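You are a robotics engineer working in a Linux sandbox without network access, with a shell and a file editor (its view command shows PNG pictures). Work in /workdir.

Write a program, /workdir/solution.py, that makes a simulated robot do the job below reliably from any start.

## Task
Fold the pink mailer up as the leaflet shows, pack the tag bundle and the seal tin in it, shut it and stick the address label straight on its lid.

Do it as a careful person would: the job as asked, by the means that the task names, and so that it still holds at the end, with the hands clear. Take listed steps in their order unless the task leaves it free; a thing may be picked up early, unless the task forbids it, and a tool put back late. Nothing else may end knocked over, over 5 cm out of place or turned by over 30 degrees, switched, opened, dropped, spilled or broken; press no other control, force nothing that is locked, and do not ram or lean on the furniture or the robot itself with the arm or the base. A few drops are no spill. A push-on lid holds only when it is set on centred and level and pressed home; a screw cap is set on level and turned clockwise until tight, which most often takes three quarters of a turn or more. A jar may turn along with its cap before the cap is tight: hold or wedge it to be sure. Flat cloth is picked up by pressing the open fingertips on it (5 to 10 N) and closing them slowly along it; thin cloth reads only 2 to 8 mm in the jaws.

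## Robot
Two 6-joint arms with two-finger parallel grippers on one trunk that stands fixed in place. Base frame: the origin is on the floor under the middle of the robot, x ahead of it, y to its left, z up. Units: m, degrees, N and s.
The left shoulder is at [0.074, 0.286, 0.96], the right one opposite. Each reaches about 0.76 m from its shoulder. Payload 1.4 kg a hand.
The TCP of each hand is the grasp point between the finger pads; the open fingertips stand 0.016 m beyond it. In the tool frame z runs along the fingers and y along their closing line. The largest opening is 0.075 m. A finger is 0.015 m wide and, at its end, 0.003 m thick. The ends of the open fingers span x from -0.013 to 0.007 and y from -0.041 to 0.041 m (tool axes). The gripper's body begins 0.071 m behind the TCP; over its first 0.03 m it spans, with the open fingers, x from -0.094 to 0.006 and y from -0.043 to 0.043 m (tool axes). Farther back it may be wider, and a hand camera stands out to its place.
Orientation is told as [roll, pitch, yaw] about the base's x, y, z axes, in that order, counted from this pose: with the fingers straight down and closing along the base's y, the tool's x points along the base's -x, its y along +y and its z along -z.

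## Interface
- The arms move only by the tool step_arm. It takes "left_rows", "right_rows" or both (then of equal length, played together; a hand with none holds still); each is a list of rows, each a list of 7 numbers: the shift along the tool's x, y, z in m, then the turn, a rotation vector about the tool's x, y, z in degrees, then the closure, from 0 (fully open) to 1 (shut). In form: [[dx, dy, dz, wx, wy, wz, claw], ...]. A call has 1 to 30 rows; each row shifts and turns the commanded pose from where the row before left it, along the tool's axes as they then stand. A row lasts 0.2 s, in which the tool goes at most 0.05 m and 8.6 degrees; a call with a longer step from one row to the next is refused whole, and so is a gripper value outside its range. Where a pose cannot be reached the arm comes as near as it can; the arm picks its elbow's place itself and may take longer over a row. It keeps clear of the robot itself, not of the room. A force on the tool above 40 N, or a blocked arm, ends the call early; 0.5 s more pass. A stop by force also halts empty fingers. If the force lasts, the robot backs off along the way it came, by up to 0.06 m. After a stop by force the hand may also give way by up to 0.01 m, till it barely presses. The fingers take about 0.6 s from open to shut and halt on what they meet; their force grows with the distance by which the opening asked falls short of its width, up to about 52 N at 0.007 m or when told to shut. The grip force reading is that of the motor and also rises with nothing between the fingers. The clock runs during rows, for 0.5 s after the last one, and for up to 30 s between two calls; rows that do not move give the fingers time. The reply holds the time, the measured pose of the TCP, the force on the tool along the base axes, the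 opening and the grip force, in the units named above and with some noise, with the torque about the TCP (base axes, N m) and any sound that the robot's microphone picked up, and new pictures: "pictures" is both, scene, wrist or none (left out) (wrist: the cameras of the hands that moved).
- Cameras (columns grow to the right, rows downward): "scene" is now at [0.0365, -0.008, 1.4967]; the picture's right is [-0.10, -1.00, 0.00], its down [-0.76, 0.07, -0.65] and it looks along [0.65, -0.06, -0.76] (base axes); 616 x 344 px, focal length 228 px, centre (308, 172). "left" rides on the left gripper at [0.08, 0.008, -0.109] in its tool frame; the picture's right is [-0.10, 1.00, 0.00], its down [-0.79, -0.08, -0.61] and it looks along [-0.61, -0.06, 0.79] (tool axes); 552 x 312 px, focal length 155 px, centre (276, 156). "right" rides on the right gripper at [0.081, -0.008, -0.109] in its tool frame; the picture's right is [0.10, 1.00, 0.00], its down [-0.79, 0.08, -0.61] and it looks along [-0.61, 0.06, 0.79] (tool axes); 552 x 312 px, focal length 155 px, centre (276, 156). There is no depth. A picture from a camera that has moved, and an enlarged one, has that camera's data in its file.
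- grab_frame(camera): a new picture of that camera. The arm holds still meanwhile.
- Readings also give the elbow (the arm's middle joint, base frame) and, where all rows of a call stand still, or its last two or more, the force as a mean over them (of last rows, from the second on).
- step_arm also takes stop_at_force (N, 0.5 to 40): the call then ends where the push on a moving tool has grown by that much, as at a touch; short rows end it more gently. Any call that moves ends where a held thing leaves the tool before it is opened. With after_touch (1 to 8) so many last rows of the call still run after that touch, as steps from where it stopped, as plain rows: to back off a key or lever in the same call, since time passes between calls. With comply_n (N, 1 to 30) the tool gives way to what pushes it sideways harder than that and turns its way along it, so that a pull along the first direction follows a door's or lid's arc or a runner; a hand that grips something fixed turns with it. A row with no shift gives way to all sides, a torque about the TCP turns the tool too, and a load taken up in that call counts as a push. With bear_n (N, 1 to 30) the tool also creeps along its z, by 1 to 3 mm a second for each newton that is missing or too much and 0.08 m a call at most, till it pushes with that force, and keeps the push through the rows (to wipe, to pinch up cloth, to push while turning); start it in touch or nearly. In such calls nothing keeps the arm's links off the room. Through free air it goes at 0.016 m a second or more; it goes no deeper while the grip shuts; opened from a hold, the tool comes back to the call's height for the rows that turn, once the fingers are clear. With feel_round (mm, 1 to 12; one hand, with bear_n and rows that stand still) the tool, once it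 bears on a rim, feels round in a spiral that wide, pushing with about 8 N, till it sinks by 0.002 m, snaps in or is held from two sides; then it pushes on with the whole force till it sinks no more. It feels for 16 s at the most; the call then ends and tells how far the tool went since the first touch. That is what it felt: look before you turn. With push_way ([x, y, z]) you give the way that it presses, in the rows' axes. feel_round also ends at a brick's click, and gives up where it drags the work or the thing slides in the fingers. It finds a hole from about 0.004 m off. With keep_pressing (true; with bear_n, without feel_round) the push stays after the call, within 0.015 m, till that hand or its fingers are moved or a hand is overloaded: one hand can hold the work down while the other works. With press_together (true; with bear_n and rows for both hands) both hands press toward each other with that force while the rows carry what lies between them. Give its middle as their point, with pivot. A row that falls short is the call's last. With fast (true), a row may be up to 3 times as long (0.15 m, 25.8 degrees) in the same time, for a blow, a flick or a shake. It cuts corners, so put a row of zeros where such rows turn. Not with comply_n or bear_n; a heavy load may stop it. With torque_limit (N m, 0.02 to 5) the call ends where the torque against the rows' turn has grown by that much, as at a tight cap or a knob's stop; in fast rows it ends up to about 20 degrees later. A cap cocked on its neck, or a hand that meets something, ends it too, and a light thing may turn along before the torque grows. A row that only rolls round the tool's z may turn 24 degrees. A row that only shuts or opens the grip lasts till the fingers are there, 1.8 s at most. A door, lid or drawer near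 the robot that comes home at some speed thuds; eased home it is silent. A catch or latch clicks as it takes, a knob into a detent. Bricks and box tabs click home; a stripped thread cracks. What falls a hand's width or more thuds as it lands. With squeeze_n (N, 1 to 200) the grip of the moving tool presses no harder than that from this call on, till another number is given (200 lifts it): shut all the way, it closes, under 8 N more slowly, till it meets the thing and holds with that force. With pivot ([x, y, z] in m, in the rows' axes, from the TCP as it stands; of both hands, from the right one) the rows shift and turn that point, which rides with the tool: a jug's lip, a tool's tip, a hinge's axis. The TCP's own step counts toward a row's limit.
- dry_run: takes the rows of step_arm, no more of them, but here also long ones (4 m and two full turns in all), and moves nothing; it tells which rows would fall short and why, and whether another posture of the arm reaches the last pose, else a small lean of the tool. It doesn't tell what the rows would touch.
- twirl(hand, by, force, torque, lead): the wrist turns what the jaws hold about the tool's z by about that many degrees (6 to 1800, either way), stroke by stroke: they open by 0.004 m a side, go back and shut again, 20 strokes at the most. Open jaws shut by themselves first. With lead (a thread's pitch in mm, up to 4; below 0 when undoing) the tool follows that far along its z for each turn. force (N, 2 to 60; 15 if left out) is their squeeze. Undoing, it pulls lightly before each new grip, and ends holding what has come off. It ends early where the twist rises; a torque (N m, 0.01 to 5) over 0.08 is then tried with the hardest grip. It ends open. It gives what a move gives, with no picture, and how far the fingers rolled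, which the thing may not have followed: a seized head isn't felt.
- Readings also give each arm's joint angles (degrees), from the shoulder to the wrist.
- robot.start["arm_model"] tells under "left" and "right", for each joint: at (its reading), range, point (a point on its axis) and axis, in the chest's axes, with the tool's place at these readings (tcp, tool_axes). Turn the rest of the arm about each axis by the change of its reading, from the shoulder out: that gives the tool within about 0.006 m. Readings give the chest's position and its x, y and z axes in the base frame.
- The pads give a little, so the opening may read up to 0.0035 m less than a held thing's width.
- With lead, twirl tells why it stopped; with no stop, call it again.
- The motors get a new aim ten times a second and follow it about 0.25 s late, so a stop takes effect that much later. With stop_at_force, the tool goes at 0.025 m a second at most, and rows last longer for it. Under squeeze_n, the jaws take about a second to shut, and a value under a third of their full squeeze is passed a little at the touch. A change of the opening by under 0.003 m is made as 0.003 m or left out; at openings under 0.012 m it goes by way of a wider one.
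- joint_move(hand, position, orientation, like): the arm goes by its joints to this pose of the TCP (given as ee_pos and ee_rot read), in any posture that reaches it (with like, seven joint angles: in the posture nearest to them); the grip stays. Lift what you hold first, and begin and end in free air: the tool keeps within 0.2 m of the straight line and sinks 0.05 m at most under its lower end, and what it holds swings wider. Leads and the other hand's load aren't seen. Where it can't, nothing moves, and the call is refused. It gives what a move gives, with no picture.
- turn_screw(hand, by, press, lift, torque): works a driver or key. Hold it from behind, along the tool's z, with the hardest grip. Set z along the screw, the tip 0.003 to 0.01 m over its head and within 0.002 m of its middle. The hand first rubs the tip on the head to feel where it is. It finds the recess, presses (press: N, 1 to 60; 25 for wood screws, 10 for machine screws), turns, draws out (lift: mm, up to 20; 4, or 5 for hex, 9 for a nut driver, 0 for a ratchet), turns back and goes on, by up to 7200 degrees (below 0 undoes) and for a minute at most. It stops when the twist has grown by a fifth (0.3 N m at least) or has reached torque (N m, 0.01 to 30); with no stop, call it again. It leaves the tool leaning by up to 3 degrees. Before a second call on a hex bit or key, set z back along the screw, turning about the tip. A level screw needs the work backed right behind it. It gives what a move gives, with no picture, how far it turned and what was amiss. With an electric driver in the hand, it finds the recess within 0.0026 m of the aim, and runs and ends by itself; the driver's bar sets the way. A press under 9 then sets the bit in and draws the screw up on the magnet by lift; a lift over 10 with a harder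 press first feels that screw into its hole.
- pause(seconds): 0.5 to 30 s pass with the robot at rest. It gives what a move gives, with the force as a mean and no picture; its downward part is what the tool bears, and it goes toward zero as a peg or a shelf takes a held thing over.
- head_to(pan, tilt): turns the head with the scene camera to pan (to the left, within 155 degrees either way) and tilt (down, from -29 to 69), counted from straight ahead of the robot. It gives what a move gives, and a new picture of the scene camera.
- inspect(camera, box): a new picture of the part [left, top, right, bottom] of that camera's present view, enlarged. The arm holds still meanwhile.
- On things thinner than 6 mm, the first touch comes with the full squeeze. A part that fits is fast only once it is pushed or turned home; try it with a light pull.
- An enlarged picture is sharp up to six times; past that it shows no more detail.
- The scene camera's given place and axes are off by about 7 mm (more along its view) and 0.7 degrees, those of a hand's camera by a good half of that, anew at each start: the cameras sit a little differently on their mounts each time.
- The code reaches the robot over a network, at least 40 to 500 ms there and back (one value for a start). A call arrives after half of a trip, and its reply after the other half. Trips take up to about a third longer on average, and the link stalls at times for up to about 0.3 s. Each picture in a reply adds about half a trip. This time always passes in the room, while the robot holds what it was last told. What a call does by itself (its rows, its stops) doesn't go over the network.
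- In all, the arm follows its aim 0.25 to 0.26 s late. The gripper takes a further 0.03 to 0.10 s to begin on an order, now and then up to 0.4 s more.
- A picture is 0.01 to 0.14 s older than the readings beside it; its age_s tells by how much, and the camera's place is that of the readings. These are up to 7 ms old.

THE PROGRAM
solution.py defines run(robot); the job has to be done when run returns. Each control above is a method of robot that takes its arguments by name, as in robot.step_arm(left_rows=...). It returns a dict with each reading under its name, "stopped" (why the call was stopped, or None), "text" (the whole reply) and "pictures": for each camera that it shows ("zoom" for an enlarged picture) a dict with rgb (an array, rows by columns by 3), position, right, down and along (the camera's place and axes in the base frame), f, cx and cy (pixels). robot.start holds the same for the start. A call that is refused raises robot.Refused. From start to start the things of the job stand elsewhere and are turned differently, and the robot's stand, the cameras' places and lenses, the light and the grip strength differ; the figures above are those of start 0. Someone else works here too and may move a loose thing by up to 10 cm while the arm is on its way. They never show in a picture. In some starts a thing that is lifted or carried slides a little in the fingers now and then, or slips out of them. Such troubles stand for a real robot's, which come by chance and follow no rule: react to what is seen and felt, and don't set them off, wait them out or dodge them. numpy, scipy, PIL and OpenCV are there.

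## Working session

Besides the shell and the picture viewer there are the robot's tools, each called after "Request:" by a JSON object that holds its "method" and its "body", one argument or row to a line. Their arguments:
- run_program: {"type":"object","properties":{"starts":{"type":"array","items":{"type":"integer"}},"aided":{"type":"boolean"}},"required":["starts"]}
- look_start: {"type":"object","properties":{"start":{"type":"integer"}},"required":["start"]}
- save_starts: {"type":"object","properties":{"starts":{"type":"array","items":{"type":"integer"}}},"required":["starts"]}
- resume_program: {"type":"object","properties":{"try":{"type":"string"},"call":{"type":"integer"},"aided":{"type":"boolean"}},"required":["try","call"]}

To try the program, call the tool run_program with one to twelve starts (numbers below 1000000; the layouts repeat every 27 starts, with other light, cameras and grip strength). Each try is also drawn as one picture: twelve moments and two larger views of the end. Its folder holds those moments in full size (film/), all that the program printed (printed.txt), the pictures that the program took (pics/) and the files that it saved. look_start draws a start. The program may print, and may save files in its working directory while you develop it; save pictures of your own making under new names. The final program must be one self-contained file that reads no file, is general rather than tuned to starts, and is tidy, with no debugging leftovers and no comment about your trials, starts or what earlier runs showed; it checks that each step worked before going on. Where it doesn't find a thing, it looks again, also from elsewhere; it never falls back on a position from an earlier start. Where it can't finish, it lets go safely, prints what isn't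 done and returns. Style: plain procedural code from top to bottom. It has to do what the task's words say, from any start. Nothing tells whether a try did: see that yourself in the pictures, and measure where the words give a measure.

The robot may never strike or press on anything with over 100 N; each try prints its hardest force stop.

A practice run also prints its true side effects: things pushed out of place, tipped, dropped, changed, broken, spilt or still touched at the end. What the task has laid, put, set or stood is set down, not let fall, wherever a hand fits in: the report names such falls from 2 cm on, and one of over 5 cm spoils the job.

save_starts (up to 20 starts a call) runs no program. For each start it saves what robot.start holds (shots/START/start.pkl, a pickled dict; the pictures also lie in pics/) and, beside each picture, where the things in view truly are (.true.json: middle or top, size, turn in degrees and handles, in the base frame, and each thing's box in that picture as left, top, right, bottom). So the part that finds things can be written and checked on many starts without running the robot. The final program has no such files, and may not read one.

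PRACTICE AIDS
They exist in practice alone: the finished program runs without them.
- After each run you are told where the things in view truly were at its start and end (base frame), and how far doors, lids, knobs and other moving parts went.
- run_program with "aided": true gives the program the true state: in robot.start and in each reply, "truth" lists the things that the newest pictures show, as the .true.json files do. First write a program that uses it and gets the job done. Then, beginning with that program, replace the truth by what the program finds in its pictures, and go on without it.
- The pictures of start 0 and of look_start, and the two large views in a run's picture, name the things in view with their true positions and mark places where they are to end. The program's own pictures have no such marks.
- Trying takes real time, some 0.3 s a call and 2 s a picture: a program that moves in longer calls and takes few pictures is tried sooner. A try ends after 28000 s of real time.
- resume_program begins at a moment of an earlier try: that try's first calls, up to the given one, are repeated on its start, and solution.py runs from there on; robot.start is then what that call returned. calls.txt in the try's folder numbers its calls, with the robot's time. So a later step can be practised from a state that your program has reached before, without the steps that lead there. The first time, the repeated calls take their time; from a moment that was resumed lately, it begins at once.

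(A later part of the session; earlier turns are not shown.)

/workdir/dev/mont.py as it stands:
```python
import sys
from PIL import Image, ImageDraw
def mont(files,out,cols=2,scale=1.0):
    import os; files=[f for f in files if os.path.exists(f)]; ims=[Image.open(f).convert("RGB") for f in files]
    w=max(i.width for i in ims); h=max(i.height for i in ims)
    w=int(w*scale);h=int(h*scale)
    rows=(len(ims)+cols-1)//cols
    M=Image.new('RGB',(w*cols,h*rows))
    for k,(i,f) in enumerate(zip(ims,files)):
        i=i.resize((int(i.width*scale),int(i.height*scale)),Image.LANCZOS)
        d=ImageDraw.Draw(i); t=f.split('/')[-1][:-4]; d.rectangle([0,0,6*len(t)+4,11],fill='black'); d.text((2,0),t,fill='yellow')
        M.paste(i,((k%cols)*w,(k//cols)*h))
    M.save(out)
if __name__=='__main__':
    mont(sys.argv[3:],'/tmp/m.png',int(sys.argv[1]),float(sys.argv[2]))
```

```bash
cd /workdir; sed -n 191,400p src/i_fold.py
```

```text
    for hand,grip in [(hand,(x,-SIDE[hand]*lean,roll)) for hand in HANDS for x in (45,-45) for lean in (0,15,30,45) for roll in (0,180)]:
        way=[over(flat,grip,y+13,z+25,0.3),over(flat,grip,y+13,z-28,0.3),over(flat,grip,y+13,z-28,1)]
        way+=[over(box,grip,56-112*np.cos(t),112*np.sin(t)+29,1) for box,t in zip(path,np.linspace(tilt,0,4))]+[over(goal,grip,-56,29,0.3),over(goal,grip,-62,85,0.3)]
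        options.append((worst(hand,way,around(hand))+abs(grip[1])/60+(grip[0]<0)/2+4*(hand=='left'),(hand,grip,way)))
    hand,grip,way=affordable(cheapest(options),'pinch the front wall')
    travel(hand,way[0]); go(hand,way[1]); settle(hand); S[hand]['grip']=grip; go(hand,way[2],hold=2); log('opening',hand,opening(hand)); log_peek()
    go(hand,way[3:7],step=0.012,hold=20); log_peek(); go(hand,way[7],hold=2); S[hand]['grip']=None; go(hand,way[8]); S['box']=dict(goal,front=48)
#= The ears
def fold_back_ear(name):
    box=S['box']; hand=name.split()[0]; s=-SIDE[hand]; other=OTHER[hand]; held=dict(box,back=min(box['back'],73)); near=raised(card(held,all_but('back',*branch('lid'))))
    prop,plan=plan_pair(hand,held,name,[(name,s*120,75)],148,lambda things:plan_prop(other,[-s*10,-s*30,-s*50],80,np.r_[things,near]))
    hold(other,narrowed(prop,0.45),6); go(other,[(*narrowed(prop,claw),-(12-13*claw)*Z) for claw in np.linspace(0.45,0,5)[1:]]); S['box']=held
    enter(hand,plan); bend(hand,plan); held[name]=86; park(hand)
    go(other,(*narrowed(prop,0.45),-5*Z)); back_off(other)
def fold_front_ear(name):
    box=S['box']; hand=name.split()[0]; s=-SIDE[hand]; other=OTHER[hand]; held=dict(box,front=80); near=raised(card(box,branch('back')))
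    grip,plan=plan_pair(hand,held,name,[(name,s*120,-85)],142,lambda things:plan_grip(other,[s*20,-s*25,-s*40],[held,dict(box,front=90)],np.r_[things,near]))
    grip_wall(other,grip); carry(other,[held],9); enter(hand,plan); bend(hand,plan); S['box'][name]=86; park(hand)
    release(other); S['box']['front']=max(box['front'],55)
def fold_flap(name):
    """Hold the tray, whose walls stand firm by now, and bend an ear or a wing over."""
    box=S['box']; hand=name.split()[0]; s=-SIDE[hand]; other=OTHER[hand]; top=151+5*(box[name]>80) if 'wing' in name else 146
    spots=[(name,s*x,y) for x,y in {'wing':[(114,158),(111,152)],'back':[(120,75),(114,80)],'front':[(120,-85),(114,-85)]}[name.split()[1]]]
    def holder(things):
        things=np.r_[things,raised(card(box,branch('lid')))]
        return cheapest([plan_grip(other,[-s*20,-s*35],[box],things,(0,15,25,35)),plan_side_grip(other,[box],things)])
    grip,plan=plan_pair(hand,box,name,spots,top,holder)
    grip_wall(other,grip); carry(other,[box],9); enter(hand,plan); bend(hand,plan); S['box'][name]=90; park(hand); release(other)
def set_ear(hand,end):
    name='%s %s ear'%(hand,end); action=fold_flap if S['locked'] else fold_back_ear if end=='back' else fold_front_ear
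    set_flap(name,58,80,action,[name])
def plan_ear_grip(hand,upright,things):
    """A grip on a back ear by which the back wall can be kept upright."""
    name=hand+' back ear'; box=S['box']; near=np.r_[raised(card(box,all_but(name))),S['room']]; things=thinned(things); options=[]
    for lean,roll in [(lean,roll) for lean in (25,32,39,46,53) for roll in (90,-90)]:
        grip=grip_at(upright,name,(spot(upright,name,-112*SIDE[hand],84),upright['R']@turn(X,lean)@turn(Z,roll)@DOWN))
        options.append((2*worst(hand,entry_of(box,grip,back=84),near,0.018)+worst(hand,[gripping(upright,grip)],things)+lean/60,grip))
    return cheapest(options)
def extra_lean():
    """How much farther the lid has to lean back because a wing beside an open side is bent inward."""
    return np.clip(1.5*max(S['box'][hand+' wing']*(hand+' wall' not in S['locked']) for hand in HANDS)-39,0,18)
def lean_lid_back():
    """Bend the lid away from the tray, so that its wings cannot catch the rising sides."""
    box=S['box']; upright=dict(box,back=90); states=[dict(upright,lid=angle) for angle in np.linspace(box['lid']+8,-54-extra_lean(),5)]; options=[]
    for hand,other in OTHER.items():
        if S['locked']: cost,grip=plan_grip(other,[-20,20],[box],np.r_[raised(card(states[0],branch('lid'))),S['room']])
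        else: cost,grip=plan_ear_grip(other,upright,np.r_[raised(card(states[0],all_but(other+' back ear'))),S['room']])
        spots=[('lid',-SIDE[hand]*x,y) for x in (-35,-10,25,55) for y in (205,180)]
        more,plan=plan_push(hand,'lid',spots,states,[0,0.1,0.16,0.16,0.16],1,-1,sweep(other,[gripping(upright,grip)])); options.append((cost+more+6*S[hand]['leans'],(hand,other,grip,plan)))
    hand,other,grip,plan=affordable(cheapest(options),'lean the lid back',50); S[hand]['leans']+=1
    take(other,grip,entry_of(box,grip,back=84)); carry(other,[upright],4); carry(other,[upright],8)
    # Heeling the hand presses the tray's far side down too, so that the tray cannot swivel.
    tip,R=S[other]['goal']; go(other,(tip,turn(box['R'][:,1],5*SIDE[other])@R,1,-10*Z))
    enter(hand,plan); bend(hand,plan,1.5); S['box'].update(back=86,lid=-22); park(hand); go(other,(tip,R,1,-5*Z)); release(other)
def set_lid(most,tries):
    for _ in range(tries):
        if S['box']['lid']+extra_lean()>most: attempt('lean the lid back',at_home,lean_lid_back,moved=['back','lid'])
#= The side walls
def direction(angle): return np.array([np.cos(np.radians(angle)),np.sin(np.radians(angle))])
def straddle(box,s,upper,lean,width,push,y=-11):
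    """Jaws across side s, given by the upper or inner fingertip's (x, z) and their width in mm."""
    middle=upper+direction(-lean)*width/2
    return spot(box,'base',s*middle[0],y,middle[1]),box['R']@turn(Y,s*lean)@turn(X,29)@turn(Z,90)@DOWN,closure(width/1000),box['R']@[s*push[0],0,push[1]]
def raising(box,s,k):
    """The k-th of seven stances that lift a side from underneath."""
    angle,out,width=((14,38,0),(26,38,0),(40,38,0),(52,36,0),(64,30,30),(77,24,45),(90,20,45))[k]; normal=direction(angle+90)
    return straddle(box,s,[85.8,0]+direction(angle)*(63+out)-normal*3,55,width,normal*1.9,np.interp(angle,[14,52],[-30,-11]))
def rolling(box,s):
    """One finger stays outside the wall while the other rolls the rim and the lining over the ears."""
    way=[]
    for angle,out,width in ((115,24,45),(140,22,45),(165,18,34),(190,16,31)):
        normal=direction(angle+90); way.append(straddle(box,s,[85.8,58.7]+direction(angle)*out-normal,55,width,np.minimum(normal*150/out,[-2,9])))
    return way
def locking(box,s):
    """Crease the rim, take the lining down inside, and pinch and rock it until its tabs click."""
    stations=[(53,53,20,(-1.5,-11)),(35,36,34,(0,-5)),(15,31,44,(0,-2)),(-4,28,48,(0,-1)),(-4,14,49,(0,0)),(-4,0,50,(0,0)),(3,7,50,(0,0)),(8,7,50,(0,0)),(8,0,50,(0,-2)),(0,0,50,(0,-2))]; way=[]
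    for lean,ajar,depth,push in stations:
        upper=[80.4,59]-depth*direction(90-ajar); way.append(straddle(box,s,upper,lean,max(5,(87-upper[0])/direction(lean)[0])+8*(lean>50),push))
    return way
def lifted(box):
    """The mailer held up for a finger to get under a side: only its front, while it is limp."""
    return dict(box,p=box['p']+0.04*Z) if S['locked'] else tipped(box,22,front=68)
def side_ways(hand,start,end):
    """The mailer's states and the hand's stances, from under the side to half way up."""
    s=-SIDE[hand]; states=[dict(on_the_way(start,end,share),front=88 if S['locked'] else 78) for share in (0,0.1,0.4,0.7,1)]
    way=[raising(state,s,k) for k,state in enumerate(states)]; tip,R=way[0][:2]
    return states,[(tip+start['R']@[s*x,0,z],R,1) for x,z in ((0.042,0.03),(0.042,-0.012),(0,-0.012),(0,0))],way
def side_station(hand):
    """Where to lift the mailer for a finger to get under a side, and where to close that side."""
    s=-SIDE[hand]; room=thinned(S['room']); options=[]
    for y,yaw in [(y,yaw) for y in (0.15,0.17,0.2,0.23) for yaw in (-90,-82,-98)]:
        end=dict(station(0.385,y,yaw,**{hand+' wall':50}),front=90,**{hand+' wall':S['box'][hand+' wall']}); cost=worst(hand,[drawn_back(raising(end,s,1),0.05)]+[raising(end,s,k) for k in (1,3,5,6)]+rolling(end,s)+locking(end,s),room)+abs(yaw+90)/20+abs(y-0.15)*20
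        for aside,up in [(aside,up) for aside in (0,0.04,0.08) for up in (0,0.04,0.08)[:3 if S['locked'] else 1]]:
            start=dict(end,p=end['p']+[0,-SIDE[hand]*aside,up]); _,entry,way=side_ways(hand,start,end)
            options.append((cost+worst(hand,entry+way,room)+10*(aside+up),(start,end)))
    return affordable(cheapest(options),'close the %s side'%hand)
def raise_side(hand,start,end):
    """Lift the gripped mailer, get a finger under its side and bend that up while setting it down."""
    s=-SIDE[hand]; other=OTHER[hand]; box=S['box']; states,entry,way=side_ways(hand,start,end)
    if S['locked']: carry(other,[dict(box,p=box['p']+0.02*Z),lifted(start)])
    else: carry(other,[dict(box,front=80),dict(start,front=80),tipped(start,12,front=68),lifted(start)])
    log_peek(); travel(hand,entry[0]); go(hand,entry[1:],step=0.012); carry(other,states[:1],0 if S['locked'] else 6)
    move({hand:way,other:[(*gripping(state,S[other]['grip']),-6*Z*(state['p'][2]<DESK+0.002)) for state in states]},step=0.012); carry(other,[end],9)
    follow(hand,[raising(end,s,5),raising(end,s,6)],3); go(hand,[raising(end,s,k)[:3] for k in (5,4,3,2)]); S['box'][hand+' wall']=50; back_off(hand)
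def push_upright(hand):
    box=S['box']; states=[dict(box,back=angle) for angle in np.linspace(box['back']-5,98,3)]
    plan=affordable(plan_push(hand,'back',[('lid',-SIDE[hand]*65,y) for y in (165,145,200,218)]+[(hand+' wing',-SIDE[hand]*98,195)],states,[0,0.04,0.08],0,things=around(hand)),'push the back wall upright')
    enter(hand,plan); go(hand,plan['way'],step=0.012,hold=15); log_peek(); go(hand,plan['leave']); box['back']=85
def meeting(box,hand):
    """The way from outside a half raised side to where its lining lies over the ears."""
    s=-SIDE[hand]
    if box[hand+' rim']+box[hand+' lining']>40: way=[straddle(box,s,np.array([x,26])-70*direction(-55),55,70,(push,0)) for x,push in ((135,0),(105,-1),(88,-2))]+rolling(box,s)[2:]
    else: way=[raising(box,s,k) for k in range(int(np.clip(box[hand+' wall']/13-1.7,0,4)),7)]+rolling(box,s)
    return [drawn_back(way[0],0.05),way[0][:3]],way[1:]
def mark_closed(hand):
    S['box'].update(dict.fromkeys(side_parts(hand),90),front=88,back=88); S['locked']|={'front','back',*side_parts(hand)}
def lock_side(hand):
    """Roll the lining over the ears and rock it until its tabs click into the base."""
    box=S['box']; S['heard']=''; entry,way=meeting(box,hand); travel(hand,entry[0]); go(hand,entry[1]); settle(hand); follow(hand,way,3); log_peek()
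    way=locking(box,-SIDE[hand]); rock=[(way[6:8],0.025,2),(way[8],0.025,3),(way[9],0.025,2)]
    lay=[(way[0],0.008,12),(way[1:4],0.008,1),(way[4:6],0.002,3),*rock,*rock]; rise=[([stance[:3] for stance in way[4:0:-1]],0.008,0)]
    for part,step,rest in lay+2*(rise+lay):
        if 'click' in S['heard']: break
        go(hand,part,step=step,hold=rest)
        if rest==12: log_peek()
    log('heard',S['heard']); go(hand,(None,None,None),hold=2); log_peek(); box.update(dict.fromkeys(side_parts(hand),90),front=88,back=88)
    if 'click' in S['heard']: mark_closed(hand)
    go(hand,(None,None,closure(opening(hand)+0.02)),hold=3); go(hand,(S[hand]['goal'][0]+[0,0.01*SIDE[hand],0.064],None,None))
def stays_closed(hand):
    """Whether a side that no hand holds stands closed; if its tabs are out, it springs open."""
    parts=side_parts(hand); sprung=dict(S['box'],**dict(zip(parts,(50,42,60,80,80))),front=88 if S['locked'] else 52)
    look(*parts[:3],others=[sprung]); wall,rim,lining=(S['box'][n] for n in parts[:3])
    return wall>80 and wall+rim+lining>255
def close_side(hand):
    s=-SIDE[hand]; other=OTHER[hand]; wall,rim=side_parts(hand)[:2]; set_lid(3,1)
    for end in ('back','front') if S['box'][wall]<25 else (): set_ear(hand,end)
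    start,end=side_station(hand); states=[lifted(start)]+side_ways(hand,start,end)[0]+[end]
    things=np.r_[sweep(hand,[raising(end,s,4)]+rolling(end,s)+locking(end,s)),S['room']]
    grip_wall(other,affordable(plan_side_grip(other,states,things) if S['locked'] else plan_grip(other,[-s*20,-s*30,-s*40],states,things),'hold the mailer',40))
    if S['box'][wall]<25: raise_side(hand,start,end)
    else: carry(other,[dict(S['box'],front=85),dict(end,front=85),end]); carry(other,[end],9)
    park(hand); look(wall,rim,others=[dict(S['box'],**{wall:3,rim:angle}) for angle in (0,45)])
    if S['box'][wall]<25:
        # An ear that stands out keeps the wall down, so that the rim bends instead.
        S['box'].update({ear:min(S['box'][ear],74) for ear in side_parts(hand)[3:] if S['box'][rim]>15}); raise RuntimeError('the side did not rise')
    if not S['locked']: push_upright(hand)
    lock_side(hand); park(hand); release(other); park(other)
    if wall not in S['locked'] and stays_closed(hand): mark_closed(hand)
def fold_up():
    step('back',insist,'lift the lid',bent('back',17),lift_lid,moved=['back'])
    step('half',insist,'raise the back wall',lambda:bent('back',42-0.7*min(0,S['box']['lid']))(),bend_back,[('tuck',-55,235),('lid',-68,212)],108,moved=['back'])
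    step('front',insist,'raise the front wall',bent('front',30),raise_front,moved=['front','back'])
    step('over',insist,'stand the back wall up',bent('back',84),at_home,bend_back,[('lid',-66,toward_hinge)],152,moved=['back','lid'])
    for hand in ('right','left'): step('b'+hand,set_ear,hand,'back')
    step('lean',set_lid,-9,3)
    for hand in ('right','left'): step('f'+hand,set_ear,hand,'front')
    for hand in HANDS: step('s'+hand,insist,'close the %s side'%hand,lambda:hand+' wall' in S['locked'],close_side,hand,moved=side_parts(hand)[:3])
```

```bash
cd /workdir; cat src/k_shut.py src/l_label.py src/m_run.py; cat dev/f.sh dev/s.sh
```

```text
#= Shutting the lid
def set_wing(hand): set_flap(hand+' wing',80,88,fold_flap,[hand+' wing','lid'])
def turn_round(): bring_to(station(0.39,0.13,176),0.02,8)
def across(box,lean):
    """Tool axes that close across the lid's creases, leaning toward the front by this angle."""
    return box['R']@turn(X,lean)@turn(Z,180)@DOWN
def on_edge(box,lid,tuck,depth,lean,side):
    """The flank of a finger against the tuck flap's free edge, depth mm from the fingertip."""
    R=across(box,lean)
    return spot(dict(box,lid=lid,tuck=tuck),'tuck',0,277.3)+R@[2,side*(3+0.3*depth),depth]/1000,R,1
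def on_tuck(box,lid,tuck,lean,force):
    """The fingertips pushing on the tuck flap's outer face."""
    state=dict(box,lid=lid,tuck=tuck); R=across(box,lean); normal=frames(state)['tuck'][0][:,2]
    return spot(state,'tuck',0,258)-normal*((normal@R@CORNERS.T).max()+CARD/2),R,1,force*normal
def lowering(box):
    """The left hand's way that takes the lid half way down, by the tuck flap's edge."""
    stations=((-30,12),(-15,12),(0,15),(10,25),(20,32),(40,40),(55,35))
    return [on_edge(box,lid,box['tuck'],depth,45,-1) for lid,depth in stations if lid>min(box['lid'],50)-24]
def blame_wings():
    S['wings in doubt']=True; S['maybe']=[dict(S['box'],lid=angle) for angle in (0,20)]; S['box'].update({hand+' wing':80 for hand in HANDS})
    raise RuntimeError('a wing kept the lid up')
def crease_lid():
    """Take the lid down, hold it there, and bend the tuck flap over the front wall."""
    for hand in HANDS if S.pop('wings in doubt',False) else (): set_wing(hand)
    turn_round(); box=S['box']; way=lowering(box); hover('left',way[0],0.02); go('left',way,step=0.008,hold=2); log_lag('left','lid')
    if lag('left')[2]<-0.012: blame_wings()
    S['box']=dict(box,lid=55); look('lid',others=[box]); box=S['box']; S['maybe']=[dict(box)]
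    if box['lid']<40: raise RuntimeError('the finger missed the lid')
    pressing=spot(box,'base',0,12,60),across(box,-25),1; hold('right',pressing,8,0.06); log_peek()
    if lag('right')[2]<-0.005: blame_wings()
    box.update(lid=92,tuck=0); go('left',[lifted_by(on_tuck(box,92,0,30,0),0.015)]); settle('left')
    go('left',[on_tuck(box,92,tuck,30,4) for tuck in (5,25,45,65,88)],step=0.008,hold=2); lean_in('left'); wait(5); log_peek()
    go('left',[on_tuck(box,92,tuck,30,0) for tuck in (65,45,25)]); back_off('left',0.09); back_off('right',0.08); box.update(lid=55,tuck=31)
def stop_behind():
    """Set the right hand down behind the back wall, so that the mailer cannot slide or tip."""
    box=S['box']; R=turn(box['R'][:,1],-11)@across(box,-17); near,far=(spot(box,'base',0,y,1) for y in (55,70))
    hover('right',(far,R,1)); go('right',[(far,R,1),(near,R,1)]+[(near,R,1,-force*Z) for force in (2,4,6,8)],step=0.005)
def curling(box):
    stations=((60,50,-20),(58,75,-10),(54,95,3),(52,108,12)); first=on_edge(box,box['lid'],box['tuck'],15,np.interp(box['tuck'],[31,75],[-25,-10]),1)
    return [first]+[(*on_edge(box,lid,tuck,15,lean,1),box['R']@[0,3,-0.6]) for lid,tuck,lean in stations if tuck>box['tuck']+10]
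def curl_tuck():
    """Push the tuck flap's edge toward the lid's hinge, until its crease is well set."""
    box=S['box']; way=curling(box); tip,R,_=way[0]; ahead=box['R'][:,1]
    travel('left',(tip-0.018*ahead+0.01*Z,R,1)); go('left',(tip-0.006*ahead,R,1)); settle('left'); stop_behind()
    go('left',way[1:],step=0.008,hold=2); log_lag('left','curl'); log_peek(); wait(5)
    go('left',[on_edge(box,55,tuck,15,15,1) for tuck in (80,55,45)]); back_off('left'); back_off('right',0.08); box.update(lid=55,tuck=62)
def tuck_point(lid,tuck,along): return 56*direction(0)+[0,58.5]+109.6*direction(lid+90)+along*direction(lid+tuck+90)+direction(lid+tuck)
def astride(box,lid,lower,push,before=32):
    """Open jaws with one fingertip on the lid, so far before its end, and the other at this (y, z) in mm."""
    upper=[56,58.5]+(109.6-before)*direction(lid+90)+direction(lid); span=upper-lower
    return spot(box,'base',0,*(upper+lower)/2),across(box,np.degrees(np.arctan2(span[1],span[0]))),closure(np.linalg.norm(span)/1000),box['R']@[0,*push]
def tucking(box):
    """The jaws close on the lid's end to keep the tuck flap bent, take it down and press it home."""
    stations=((box['lid']-3,box['tuck'],36,18,(0,0)),(48,95,40,24,(1.5,0)),(47,114,40,35,(2.5,0)),(54,114,40,36,(2.5,-0.5)),(62,113,37,36,(2,-1)),(70,107,28,32,(1.5,-1)))
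    way=[astride(box,lid,tuck_point(lid,tuck,along),push,before) for lid,tuck,along,before,push in stations]
    return way+[astride(box,lid,np.array([-70,z]),(0,-force)) for lid,z,force in ((74,63,1),(82,48,2),(90,38,4),(90,38,8))]
def tuck_in():
    box=S['box']; way=tucking(box); travel('left',drawn_back(way[0],0.04)); go('left',way[0]); settle('left'); stop_behind()
    for stance in way[1:]: go('left',stance,step=0.006,hold=1); log_lag('left','tuck'); log_peek()
    back_off('left',0.07); back_off('right',0.08); S['maybe']=[dict(box)]; box.update(lid=90,tuck=89)
def shut_lid():
    if S['box']['tuck']<50: curl_tuck(); park(); look('lid','tuck')
    tuck_in()
def shut_up():
    for hand in HANDS: step('w'+hand,set_wing,hand)
    step('lid',insist,'crease the lid',lambda:bent('tuck',18)() and S['box']['lid']>40,crease_lid,moved=['lid','tuck'])
    step('curl',insist,'tuck the lid in',bent('lid',83),shut_lid,moved=['lid','tuck'])
#= The label
# Pinches of the label's free end: the side they come from, their lean in the label's plane, their roll.
PINCHES=np.array([(side,lean,roll) for side in (-90,-65,-40,-20,0,20,40,65,90) for lean in range(-30,31,10) for roll in (1,-1) if abs(side)==90 or not lean])
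def pinch_poses(label,tilt):
    """Fingertips and tool axes of all pinches, with the fingers this far from straight down."""
    side,lean,roll=PINCHES.T; places=np.c_[np.interp(side,[-90,-40,40,90],[-19,-13,13,19]),np.interp(abs(side),[0,40,90],[-32,-33,-36])-abs(lean)/7,0*side]/1000
    axes=Rotation.from_euler('ZXY',np.c_[side,0*side+tilt,lean],degrees=True).as_matrix()@DOWN
    return placed(label,places),label['R']@axes*np.c_[roll,roll,abs(roll)][:,None]
def pinch_costs(hand,tips,axes,claw,things):
    ends=(tips,tips-0.04*axes[:,:,2],tips+0.08*Z)
    return np.max([trouble(hand,end,axes,claw,things,0.006)+shortfall(gap(hand,end,axes,claw,things,False),0.02) for end in ends],0)
def takings(hand):
    """For each pinch, what it costs to take the label off the feeder, and the stance."""
    things=np.r_[S['fixed'],S['feeder'],thick(placed(S['label'],block(range(-48,49,6),[-24],[-4])),0.001)]; options=[]
    for tilt in (75,65,55,45):
        tips,axes=pinch_poses(S['label'],tilt); costs=pinch_costs(hand,tips,axes,0.55,things)+((75-tilt)/15)**2+abs(PINCHES[:,1])/15+abs(PINCHES[:,0])/90
        options.append([(cost,(tip,R,0.55)) for cost,tip,R in zip(costs,tips,axes)])
    return [cheapest(column) for column in zip(*options)]
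def label_place(box,yaw=0): return dict(p=spot(box,'base',20,0,58),R=box['R']@turn(Z,yaw))
def layings(hand,box):
    """For each pinch, what it costs to lay the label on the lid, the stance, and the label's place."""
    finger=FINGER[:12]; things=thinned(S['room']); options=[]
    for yaw,tilt in [(yaw,tilt) for yaw in (0,180) for tilt in (72,64,56,48)]:
        place=label_place(box,yaw); tips,axes=pinch_poses(place,tilt); height=0.001-(np.r_[finger,finger*[1,-1,1]]@axes[:,2].T).min(0); tips=tips+height[:,None]*Z
        costs=pinch_costs(hand,tips,axes,1,things)+((72-tilt)/12)**2+(height/0.005)**2
        options.append([(cost,((tip,R,1),place)) for cost,tip,R in zip(costs,tips,axes)])
    return [cheapest(column) for column in zip(*options)]
def plan_label(box,taken):
    return cheapest([(a[0]+b[0],(hand,k,a[1])) for hand in HANDS for k,(a,b) in enumerate(zip(taken[hand],layings(hand,box)))])
def present_lid(taken):
    """Push the shut mailer round, if the hand that can take the label cannot lay it where it stands."""
    box=S['box']; now=plan_label(box,taken)[0]; options=[]
    for x,swing in [(x,swing) for x in (0.39,0.44) for swing in range(-60,61,20)] if now>6 else ():
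        state=station(x,0.11,heading(box['R'])+swing); options.append((plan_label(state,taken)[0]+abs(swing)/25+15*np.linalg.norm(state['p']-box['p']),state))
    cost,state=cheapest(options); log('label here %.1f there %.1f'%(now,cost),state and (state['p'],heading(state['R'])))
    if cost+2<now:
        goal=planar(state['p']),planar(state['R'][:,0]),(0.02,0.02,0.12)
        insist('turn the lid toward the label',lambda:off_goal(goal)[0]<1.2 or plan_label(S['box'],taken)[0]<cost,nudge,goal,tries=8)
def take_label(hand,stance):
    """Pinch the label's free end and peel it off the feeder."""
    before=S['label']['p']; travel(hand,lifted_by(drawn_back(stance,0.04),0.06)); settle(hand)
    cam=seen_by(hand); seen=locate('label',cam,before,0.06); log_sight('address label',cam,seen)
    # This view is too flat to tell the distance, but it tells how the hand lies across it.
    ray=unit(before-cam['p']); off=seen['p']-before; sideways=off-ray*(off@ray); log('label off',off*1000,sideways*1000)
    if seen['score']<0.7 or np.linalg.norm(off)>0.045 or np.linalg.norm(sideways)>0.022: raise RuntimeError('the label was not where it had been seen')
    stance=(stance[0]+0.8*sideways,*stance[1:]); go(hand,[drawn_back(stance,far) for far in (0.04,0.025)]); settle(hand,2)
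    go(hand,stance,step=0.005); log_lag(hand,'pinch'); go(hand,(None,None,1),hold=4); log('opening',opening(hand))
    log_picture(snapshot(before,0.09),'pinch')
    if opening(hand)>0.0015: raise RuntimeError('the jaws caught the feeder')
    S[hand]['load']=stance; go(hand,[lifted_by(stance,height,1) for height in (0.03,0.1)],step=0.006); travel(hand,parked(hand),0.08)
    left=locate('label',snapshot(before,0.13),before,0.02); log('left',left['score'],left['p']-before)
    if left['score']>1.25 and np.linalg.norm(left['p']-before)<0.015: S[hand]['load']=None; raise RuntimeError('the label stayed on the feeder')
def laying(stance,place):
    """The way down on which the label's drooping far end, once it touches, stays where it belongs."""
    tip,R,_=stance; far=(placed(place,0.04*Y)-tip)*[1,1,0]; length=np.linalg.norm(far); droop=length*min(0.8,abs(R[2,2])+0.1)
    return [(tip+height*Z+far*(1-np.sqrt(1-(min(height,droop)/length)**2)),R,1) for height in (0.09,droop+0.015,*np.linspace(droop,0,5))]
def lay_label(hand,pinch):
    """Lay the label on the lid; the other hand pins it down while the fingers draw off its glue."""
    other=OTHER[hand]; look(); stance,place=affordable(layings(hand,S['box'])[pinch],'lay the label',40); way=laying(stance,place); tip,R,_=stance
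    leaving=[(tip-back*R[:,2]+up*Z,R,0.88) for back,up in ((0.024,0.008),(0.035,0.06))]; points=placed(place,block([0],(10,20,0),[0]))
    pinning=affordable(plan_press(other,points,np.r_[sweep(hand,[stance,*leaving]),S['room']]),'pin the label down',40)
    travel(hand,way[0],0.08); go(hand,way[1]); settle(hand,2)
    log_label('held'); go(hand,way[2:],step=0.005,hold=1); log_lag(hand,'lay'); log_label('laid'); S[hand]['load']=None
    hold(other,pinning,6,0.015); go(hand,(tip+0.002*Z,R,0.88),hold=3)
    go(hand,leaving,step=0.005); park(hand); go(other,[pinning,lifted_by(pinning,0.04)])
def stick_label():
    if not overlook('label'): raise RuntimeError('the label was not on the feeder')
    park(); taken={hand:takings(hand) for hand in HANDS}; present_lid(taken)
    hand,pinch,stance=affordable(plan_label(S['box'],taken),'take the label',40); log('pinch',hand,PINCHES[pinch],stance[1][:,2]); take_label(hand,stance); lay_label(hand,pinch)
def label_on_lid():
    place=label_place(S['box']); cam=snapshot(place['p'],0.12); label=locate('stuck label',cam,place['p'],0.04); log_sight('address label',cam,label)
    return label if label['score']>0.6 else None
def press_label():
    """Press the label on all over, from its middle outward."""
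    label=label_on_lid(); points=sorted(placed(label,block((-20,0,20),(-33,-11,11,33),[0])),key=lambda point:np.linalg.norm(point-label['p']))
    hand,(tip,R,_)=affordable(cheapest([(cost,(hand,stance)) for hand in HANDS for cost,stance in [plan_press(hand,[label['p']],S['room'],(0,18))]]),'press the label on')
    stances=[(point+tip-label['p'],R,1) for point in points]; hover(hand,stances[0],0.015)
    dabs=((0.01,0),(0.01,0),(0.004,0),(0,0),(0,2),(0,4),(0,6),(0,6),(0,6),(0,3),(0,0),(0.01,0))
    go(hand,[(*lifted_by(stance,height),-force*Z) for stance in stances for height,force in dabs],step=0.012); back_off(hand); park()
def label_up():
    step('label',insist,'stick the label on',label_on_lid,stick_label); step('press',press_label); look('lid'); label=label_on_lid()
    if not label or S['box']['lid']<83: raise RuntimeError('the mailer did not stay shut and labelled')
    askew=abs(wrapped(heading(label['R'])-heading(S['box']['R']),180)); log('askew',askew); log_label('end')
    if askew>6: print('The label is %.0f degrees askew.'%askew)
#= The job
def run(robot):
    stages={'find the things':get_ready,'fold the mailer up':fold_up,'pack it':pack_up,'shut it':shut_up,'stick the label on':label_up}; begin(robot)
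    for what in list(stages):
        for _ in range(2):
            if succeeds(what,stages[what]): del stages[what]; break
            let_go()
        else: print('Not done: %s.'%', '.join(stages)); return
    print('The mailer is folded, packed, shut and labelled.')
#!/bin/bash
# usage: f.sh RUN START from to
cut -c1-${C:-130} /workdir/runs/$1_start$2/log.txt | grep -v '^  \+[~^F]\|sight\|held thing' | awk -F'[][]' -v a=$3 -v b=$4 '$2>=a && $2<=b' | grep -v 'push the mailer\|== slide\|nudge' | sed 's/^\[\([0-9]*\)\] */\1 /'
#!/bin/bash
# usage: s.sh RUNGLOB... : short summary of each run
for g in "$@"; do for d in /workdir/runs/$g*/; do echo "=== $(basename $d) $(grep -c '' $d/calls.txt) calls"; python3 - $d <<'P'
import sys,re
L=open(sys.argv[1]+'log.txt').read().split('\n'); out=[]; tag=None; n=0
for l in L:
    m=re.match(r'\[(\d+)\] (.*)',l)
    if not m: continue
    t=m[2].strip()
    if t.startswith('####'): out.append(' %s@%s:'%(t.split()[1],m[1]))
    elif t.startswith('=='): out.append('n' if 'slide' in t or 'toward' in t else '*')
    elif re.match('RESULT|SNAG|STOP|FINISHED|FAILED|HALT|askew|LABEL end|stopped: stopped.*(force|blocked)',t): out.append(' <%s %s>'%(m[1],t[:70]))
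    elif t.startswith('poor'): out.append('p')
    elif t.startswith('!!'): out.append('!')
    elif ' cost ' in t and float(t.split()[-1])>12: out.append('{%s}'%t.replace('the ','').replace(' cost',''))
print(re.sub('!+','!',''.join(out))); print(L[-3] if 'FAILED' in '\n'.join(L[-14:]) else '')
P
done; done
```

```bash
cd /workdir; C=210 dev/f.sh 105 132 270 420 | head -90
```

```text
272 grip right front [ 0.025 -0.088  0.   ] opening 0.0015
278 bend left lag [-1  7  1] push 1.5
286 look (444 144 -85 t0) 0.75 T(428 162 751 -83 t0)  front 49 back 77 lid ?/-16 RFE ?/87 RBE ?/82 LFE 87 LBE 87 LG 16/27
286 #### sleft  t=674 real=1017
286 == close the left side
286 close the left side cost 0.7
286 hold the mailer cost 17.9
290 grip right front [ 0.03  -0.088  0.   ] opening 0.0015
301 poor look 0.59 T(409 167 751 -89 t1)  front 90/95 back 75/71 lid -11/-7 RFE 84/87 RBE 83 LFE 87 LBE 87 LW 42/50 LG ?/27
301 look (420 150 -91 t0) 0.59 T(409 167 751 -89 t1)  front 90/95 back 75/71 lid -11/-7 RFE 84/87 RBE 83 LFE 87 LBE 87 LW 42/50 LG ?/27
301 push the back wall upright cost 0.9
354 heard 
363 look (443 151 -88 t0) 0.67 T(427 169 751 -86 t0)  front 54/36 back 83 lid -4 RFE ?/90 RBE ?/87 LFE 87 LBE 87/108 LW 51/48 LR 43/90 LL 63/18 LG 15/20
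364 look (444 151 -88 t0) 0.69 T(427 169 751 -86 t0)  front 54/36 back 83 lid -4/-9 RFE ?/91 RBE ?/86 LFE 87 LBE 87/107 LW 51/47 LR 43/91 LL 63/19 LG 15
364 == close the left side
364 close the left side cost 0.7
364 hold the mailer cost 22.4
369 grip right front [ 0.02  -0.088  0.   ] opening 0.0011
372 poor look 0.57 T(407 165 751 -88 t0)  front 90 back 83 lid -4 RFE 84/91 RBE 83 LFE 88 LBE 87/101 LW 50 LR ?/89 LL 63/19 LG ?/26
372 look (424 149 -90 t0) 0.57 T(407 165 751 -88 t0)  front 90 back 83 lid -4 RFE 84/91 RBE 83 LFE 88 LBE 87/101 LW 50 LR ?/89 LL 63/19 LG ?/26
372 push the back wall upright cost 0.7
```

```bash
cd /workdir; ls runs/105_start132/ | grep '^v' | awk -F'[v_]' '$2>=230 && $2<=400' | tr '\n' ' '
```

```text
v241_015_look.jpg v257_016_look.jpg v267_017_look.jpg v286_018_look.jpg v301_019_look.jpg v363_020_look.jpg v364_021_look.jpg v372_022_look.jpg 
```

```bash
cd /workdir; sed -n 1,75p runs/105_start132/log.txt | cut -c1-220 | head -120; grep -n '^\[\(29\|30\|31\|32\|33\|34\|35\|36\)[0-9]\]' runs/105_start132/log.txt | cut -c1-200
```

```text
[6] survey label [ 0.642 -0.227] 163 1.49 ([0.644, -0.229], 163.0) edge 0.01 0.333
[7] head [  9.544  -0.686 -17.544  -0.858  -0.686   0.567] {'agreeing': 177, 'share': 0.6941176470588235, 'doubt': array([0.001, 0.   , 0.002, 0.325, 0.222, 0.18 ])}
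[70]   look (431 227 -103 t0) 0.77 T(443 227 751 -105 t0) 
[70] flaws 10 [-0.643 -1.869  2.772] [-3.509  1.566 -0.443]
[71] head [ 35.349 -25.799 -16.864  -0.78   -0.693  -2.689] {'agreeing': 178, 'share': 0.6953125, 'doubt': array([0.001, 0.   , 0.002, 0.321, 0.225, 0.178])}
[73] survey label [ 0.647 -0.253] 162 1.50 ([0.644, -0.229], 163.0) edge -0.03 0.352
[75]   look (459 206 -106 t0) 0.76 T(443 227 751 -105 t0) 
[75] #### back  t=106 real=125
[75] == lift the lid
[75] == slide the blank to the desk's edge
[75] push the mailer cost 0.8
[75] nudge left now 6.9 (-205+42j) to (427+130j) -92.0
[84]     nudge left lag [-1 -2 -2] push 2.6
[87]   look (439 141 -94 t0) 0.71 T(424 160 751 -93 t0) 
[87] == slide the blank to the desk's edge
[87] push the mailer cost 0.6
[87] nudge left now 2.9 (-42+277j) to (417+140j) -92.0
[96]     nudge left lag [ 1 -2 -2] push 3.6
[99]   look (415 142 -92 t0) 0.72 T(401 160 751 -90 t0) 
[99] pinch the wing cost 4.2
[99] tilt the blank cost 0.0
[106] tilted [ 0.051  2.393 -0.794 20.47 ]
[106]     seesaw T(397 160 772 -90 t20)  front -5
[106]     seesaw right lag [1 3 1] push 1.5
[106] pinch the wing cost 4.7
[110] grip left left wing [-0.098  0.182  0.   ] opening 0.0011
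[115] poor look 0.62 T(403 141 755 -77 t4)  back 6/18 lid 9/0 LG 32
[115]   look (420 122 -78 t-4) 0.62 T(403 141 755 -77 t4)  back 6/18 lid 9/0 LG 32
[115] hold the blank cost 1.2
[120]     hold right lag [ 1  3 -3] push 11.0
[130] poor look 0.58 T(404 142 751 -77 t0)  back 27/31 LG 17/25
[132]   look (419 125 -78 t0) 0.62 T(404 142 751 -77 t0)  back 27 lid ?/-8 LG 17/0
[132] #### half  t=231 real=316
[132] == raise the back wall
[132] pair 5.3+3.2
[132] or 5.3+3.2
[132] fold the back cost 8.5
[137]     hold right lag [-1  4  4] push 14.0
[143]     bend left lag [1 3 2] push 0.9
[148] poor look 0.64 T(404 142 751 -77 t0)  back 56 LG 17/24
[149]   look (421 126 -78 t0) 0.70 T(404 142 751 -77 t0)  back 56 LG 17/25
[149] #### front  t=288 real=397
[149] == raise the front wall
[149] tip the mailer cost 0.1
[157]   look (441 129 -78 t51) 0.83 T(425 147 794 -77 t51)  back ?/50 LG ?/13
[157] pinch the front wall cost 0.5
[161] opening right 0.0015
[166]   look (441 133 -78 t0) 0.71 T(424 152 751 -77 t0)  front 48 back 51 LG 16/26
[166] #### over  t=336 real=460
[166] == stand the back wall up
[166] pair 6.6+1.3
[166] or 6.6+1.3
[166] fold the back cost 7.9
[171]     hold right lag [-2  2  7] push 14.0
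[179]     bend left lag [ 1  9 -4] push 5.2
[184]   look (441 135 -79 t0) 0.69 T(424 152 751 -77 t0)  front 48 back 91 RBE ?/-9 LBE -10 LG 16/20
[184] #### bright  t=391 real=545
[184] == fold the right back ear
[184] pair 12.3+1.5
[184] or 2.4+1.8
[184] fold the right back ear cost 4.2
[189]     hold left lag [ 0  3 -1] push 6.0
[196]     bend right lag [ 0 -5 -2] push 1.5
[202]   look (443 133 -79 t0) 0.71 T(426 150 751 -77 t0)  front 48 back 69 RBE ?/88 LBE -10 LG 16/26
[202] #### bleft  t=443 real=619
[202] == fold the left back ear
[202] pair 10.9+0.6
[202] or 3.9+0.8
[202] fold the left back ear cost 4.7
[208]     hold right lag [-1  3  3] push 6.0
[214]     bend left lag [-1 -1 -2] push 1.5
[221]   look (444 134 -78 t0) 0.72 T(428 152 751 -77 t0)  front 48 back 69 lid ?/-6 RBE ?/86 LBE 87 LG 16/25
[221] #### lean  t=500 real=695
[221] == lean the lid back
[221] lean the lid back cost 3.6
101:[290] grip right front [ 0.03  -0.088  0.   ] opening 0.0015
102:[301] poor look 0.59 T(409 167 751 -89 t1)  front 90/95 back 75/71 lid -11/-7 RFE 84/87 RBE 83 LFE 87 LBE 87 LW 42/50 LG ?/27
103:[301]   look (420 150 -91 t0) 0.59 T(409 167 751 -89 t1)  front 90/95 back 75/71 lid -11/-7 RFE 84/87 RBE 83 LFE 87 LBE 87 LW 42/50 LG ?/27
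104:[301] push the back wall upright cost 0.9
105:[315]   stopped: stopped in row 5 (left hand): the held thing left the tool; the commanded pose is now the 
106:[317]   stopped: stopped in row 7 (left hand): the held thing left the tool; the commanded pose is now the 
107:[321]   stopped: stopped in row 4 (left hand): the held thing left the tool; the commanded pose is now the 
108:[325]   stopped: stopped in row 4 (left hand): the held thing left the tool; the commanded pose is now the 
109:[329]   stopped: stopped in row 6 (left hand): the held thing left the tool; the commanded pose is now the 
110:[334]   stopped: stopped in row 3 (left hand): the held thing left the tool; the commanded pose is now the 
111:[338]   stopped: stopped in row 3 (left hand): the held thing left the tool; the commanded pose is now the 
112:[342]   stopped: stopped in row 5 (left hand): the held thing left the tool; the commanded pose is now the 
113:[344]   stopped: stopped in row 8 (left hand): the held thing left the tool; the commanded pose is now the 
114:[345]   stopped: stopped in row 7 (left hand): the held thing left the tool; the commanded pose is now the 
115:[349]   stopped: stopped in row 3 (left hand): the held thing left the tool; the commanded pose is now the 
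116:[353]   stopped: stopped in row 3 (left hand): the held thing left the tool; the commanded pose is now the 
117:[354] heard 
118:[363]   look (443 151 -88 t0) 0.67 T(427 169 751 -86 t0)  front 54/36 back 83 lid -4 RFE ?/90 RBE ?/87 LFE 87 LBE 87/108 LW 51/48 LR 43/90 LL 63/18 LG 15/20
119:[364]   look (444 151 -88 t0) 0.69 T(427 169 751 -86 t0)  front 54/36 back 83 lid -4/-9 RFE ?/91 RBE ?/86 LFE 87 LBE 87/107 LW 51/47 LR 43/91 LL 63/19 LG 15
120:[364] == close the left side
121:[364] close the left side cost 0.7
122:[364] hold the mailer cost 22.4
123:[369] grip right front [ 0.02  -0.088  0.   ] opening 0.0011
```

```bash
cd /workdir; python3 dev/mont.py 2 1 runs/105_start132/v286_018_look.jpg runs/105_start132/v301_019_look.jpg runs/105_start132/v363_020_look.jpg runs/105_start132/v372_022_look.jpg; cat dev/devtools.py | head -120
```

```text
import pickle,base64,copy,time,os
from PIL import Image
np.set_printoptions(precision=4,suppress=True,linewidth=170)
DEV=dict(n=0,states={},pic=0)
def log(*a):
    with open('log.txt','a') as f: print('[%d]'%DEV['n'],*a,file=f)
class Counted:
    def __init__(s,robot): s._r=robot; s.start=robot.start; s.Refused=robot.Refused
    def __getattr__(s,name):
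        def call(**kw):
            r=getattr(s._r,name)(**kw); DEV['n']+=1
            if isinstance(r,dict):
                if 'truth' in r and r.get('pictures'): DEV['truth']=r['truth']
                if r.get('sound') or r.get('heard') or any(w in r['text'] for w in ('click','thud','crack','sound','heard')): log('  SOUND',[l for l in r['text'].split('\n') if any(w in l for w in ('click','thud','crack','sound','heard'))])
            return r
        return call
def mark(tag):
    st={k:v for k,v in S.items() if k not in('robot','r')}; st['r']={k:v for k,v in S['r'].items() if k not in ('pictures','truth')}
    with open('mark_%s.pkl'%tag,'wb') as f: pickle.dump((DEV['n'],st),f)
    log('MARK',tag,DEV['n'])
def restore(robot,blob):
    n,st=pickle.loads(base64.b64decode(blob)); S.update(st); S['robot']=robot; DEV['n']=n
def show(h,tag=''):
    p,R=where(h); g=S[h]['goal']; r=S['r']; b=S.get('box',dict(R=np.eye(3),p=np.zeros(3)))
    log(tag,h,'tip',((p-b['p'])@b['R']*1000).round(1),'err',((p-g[0])@b['R']*1000).round(1),'F',(np.array(r[h+'_ft_force'])@b['R']).round(1),'gap',r[h+'_finger_gap'],'q',read_q(h).round())
TN={'front':'front wall','back':'back wall','lid':'lid','tuck':'tuck flap'}
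for k,w in (('L','left'),('R','right')): TN.update({'fear'+k:w+' front ear','bear'+k:w+' back ear','outer'+k:w+' outer wall','top'+k:w+' wall top','inner'+k:w+' inner wall','wing'+k:w+' lid wing'})
def truth(tag=''):
    T={t['name'].replace('pink mailer ',''):t for t in DEV.get('truth',[])}; s=''
    if 'pink mailer' in T: m=T['pink mailer']; s+='%s %d t%s | '%(' '.join('%d'%round(1000*v) for v in m['centre']),m['yaw'],m['tilt'])
    log('   T',tag,s+' '.join('%s %.0f'%(k,T[n]['now']) for k,n in TN.items() if n in T and abs(T[n]['now'])>0.5))
    DEV['T']=T; return T
def save(im,tag):
    DEV['pic']+=1; Image.fromarray(np.ascontiguousarray(im)).save('v%03d_%02d_%s.jpg'%(DEV['n'],DEV['pic'],tag),quality=88)
```

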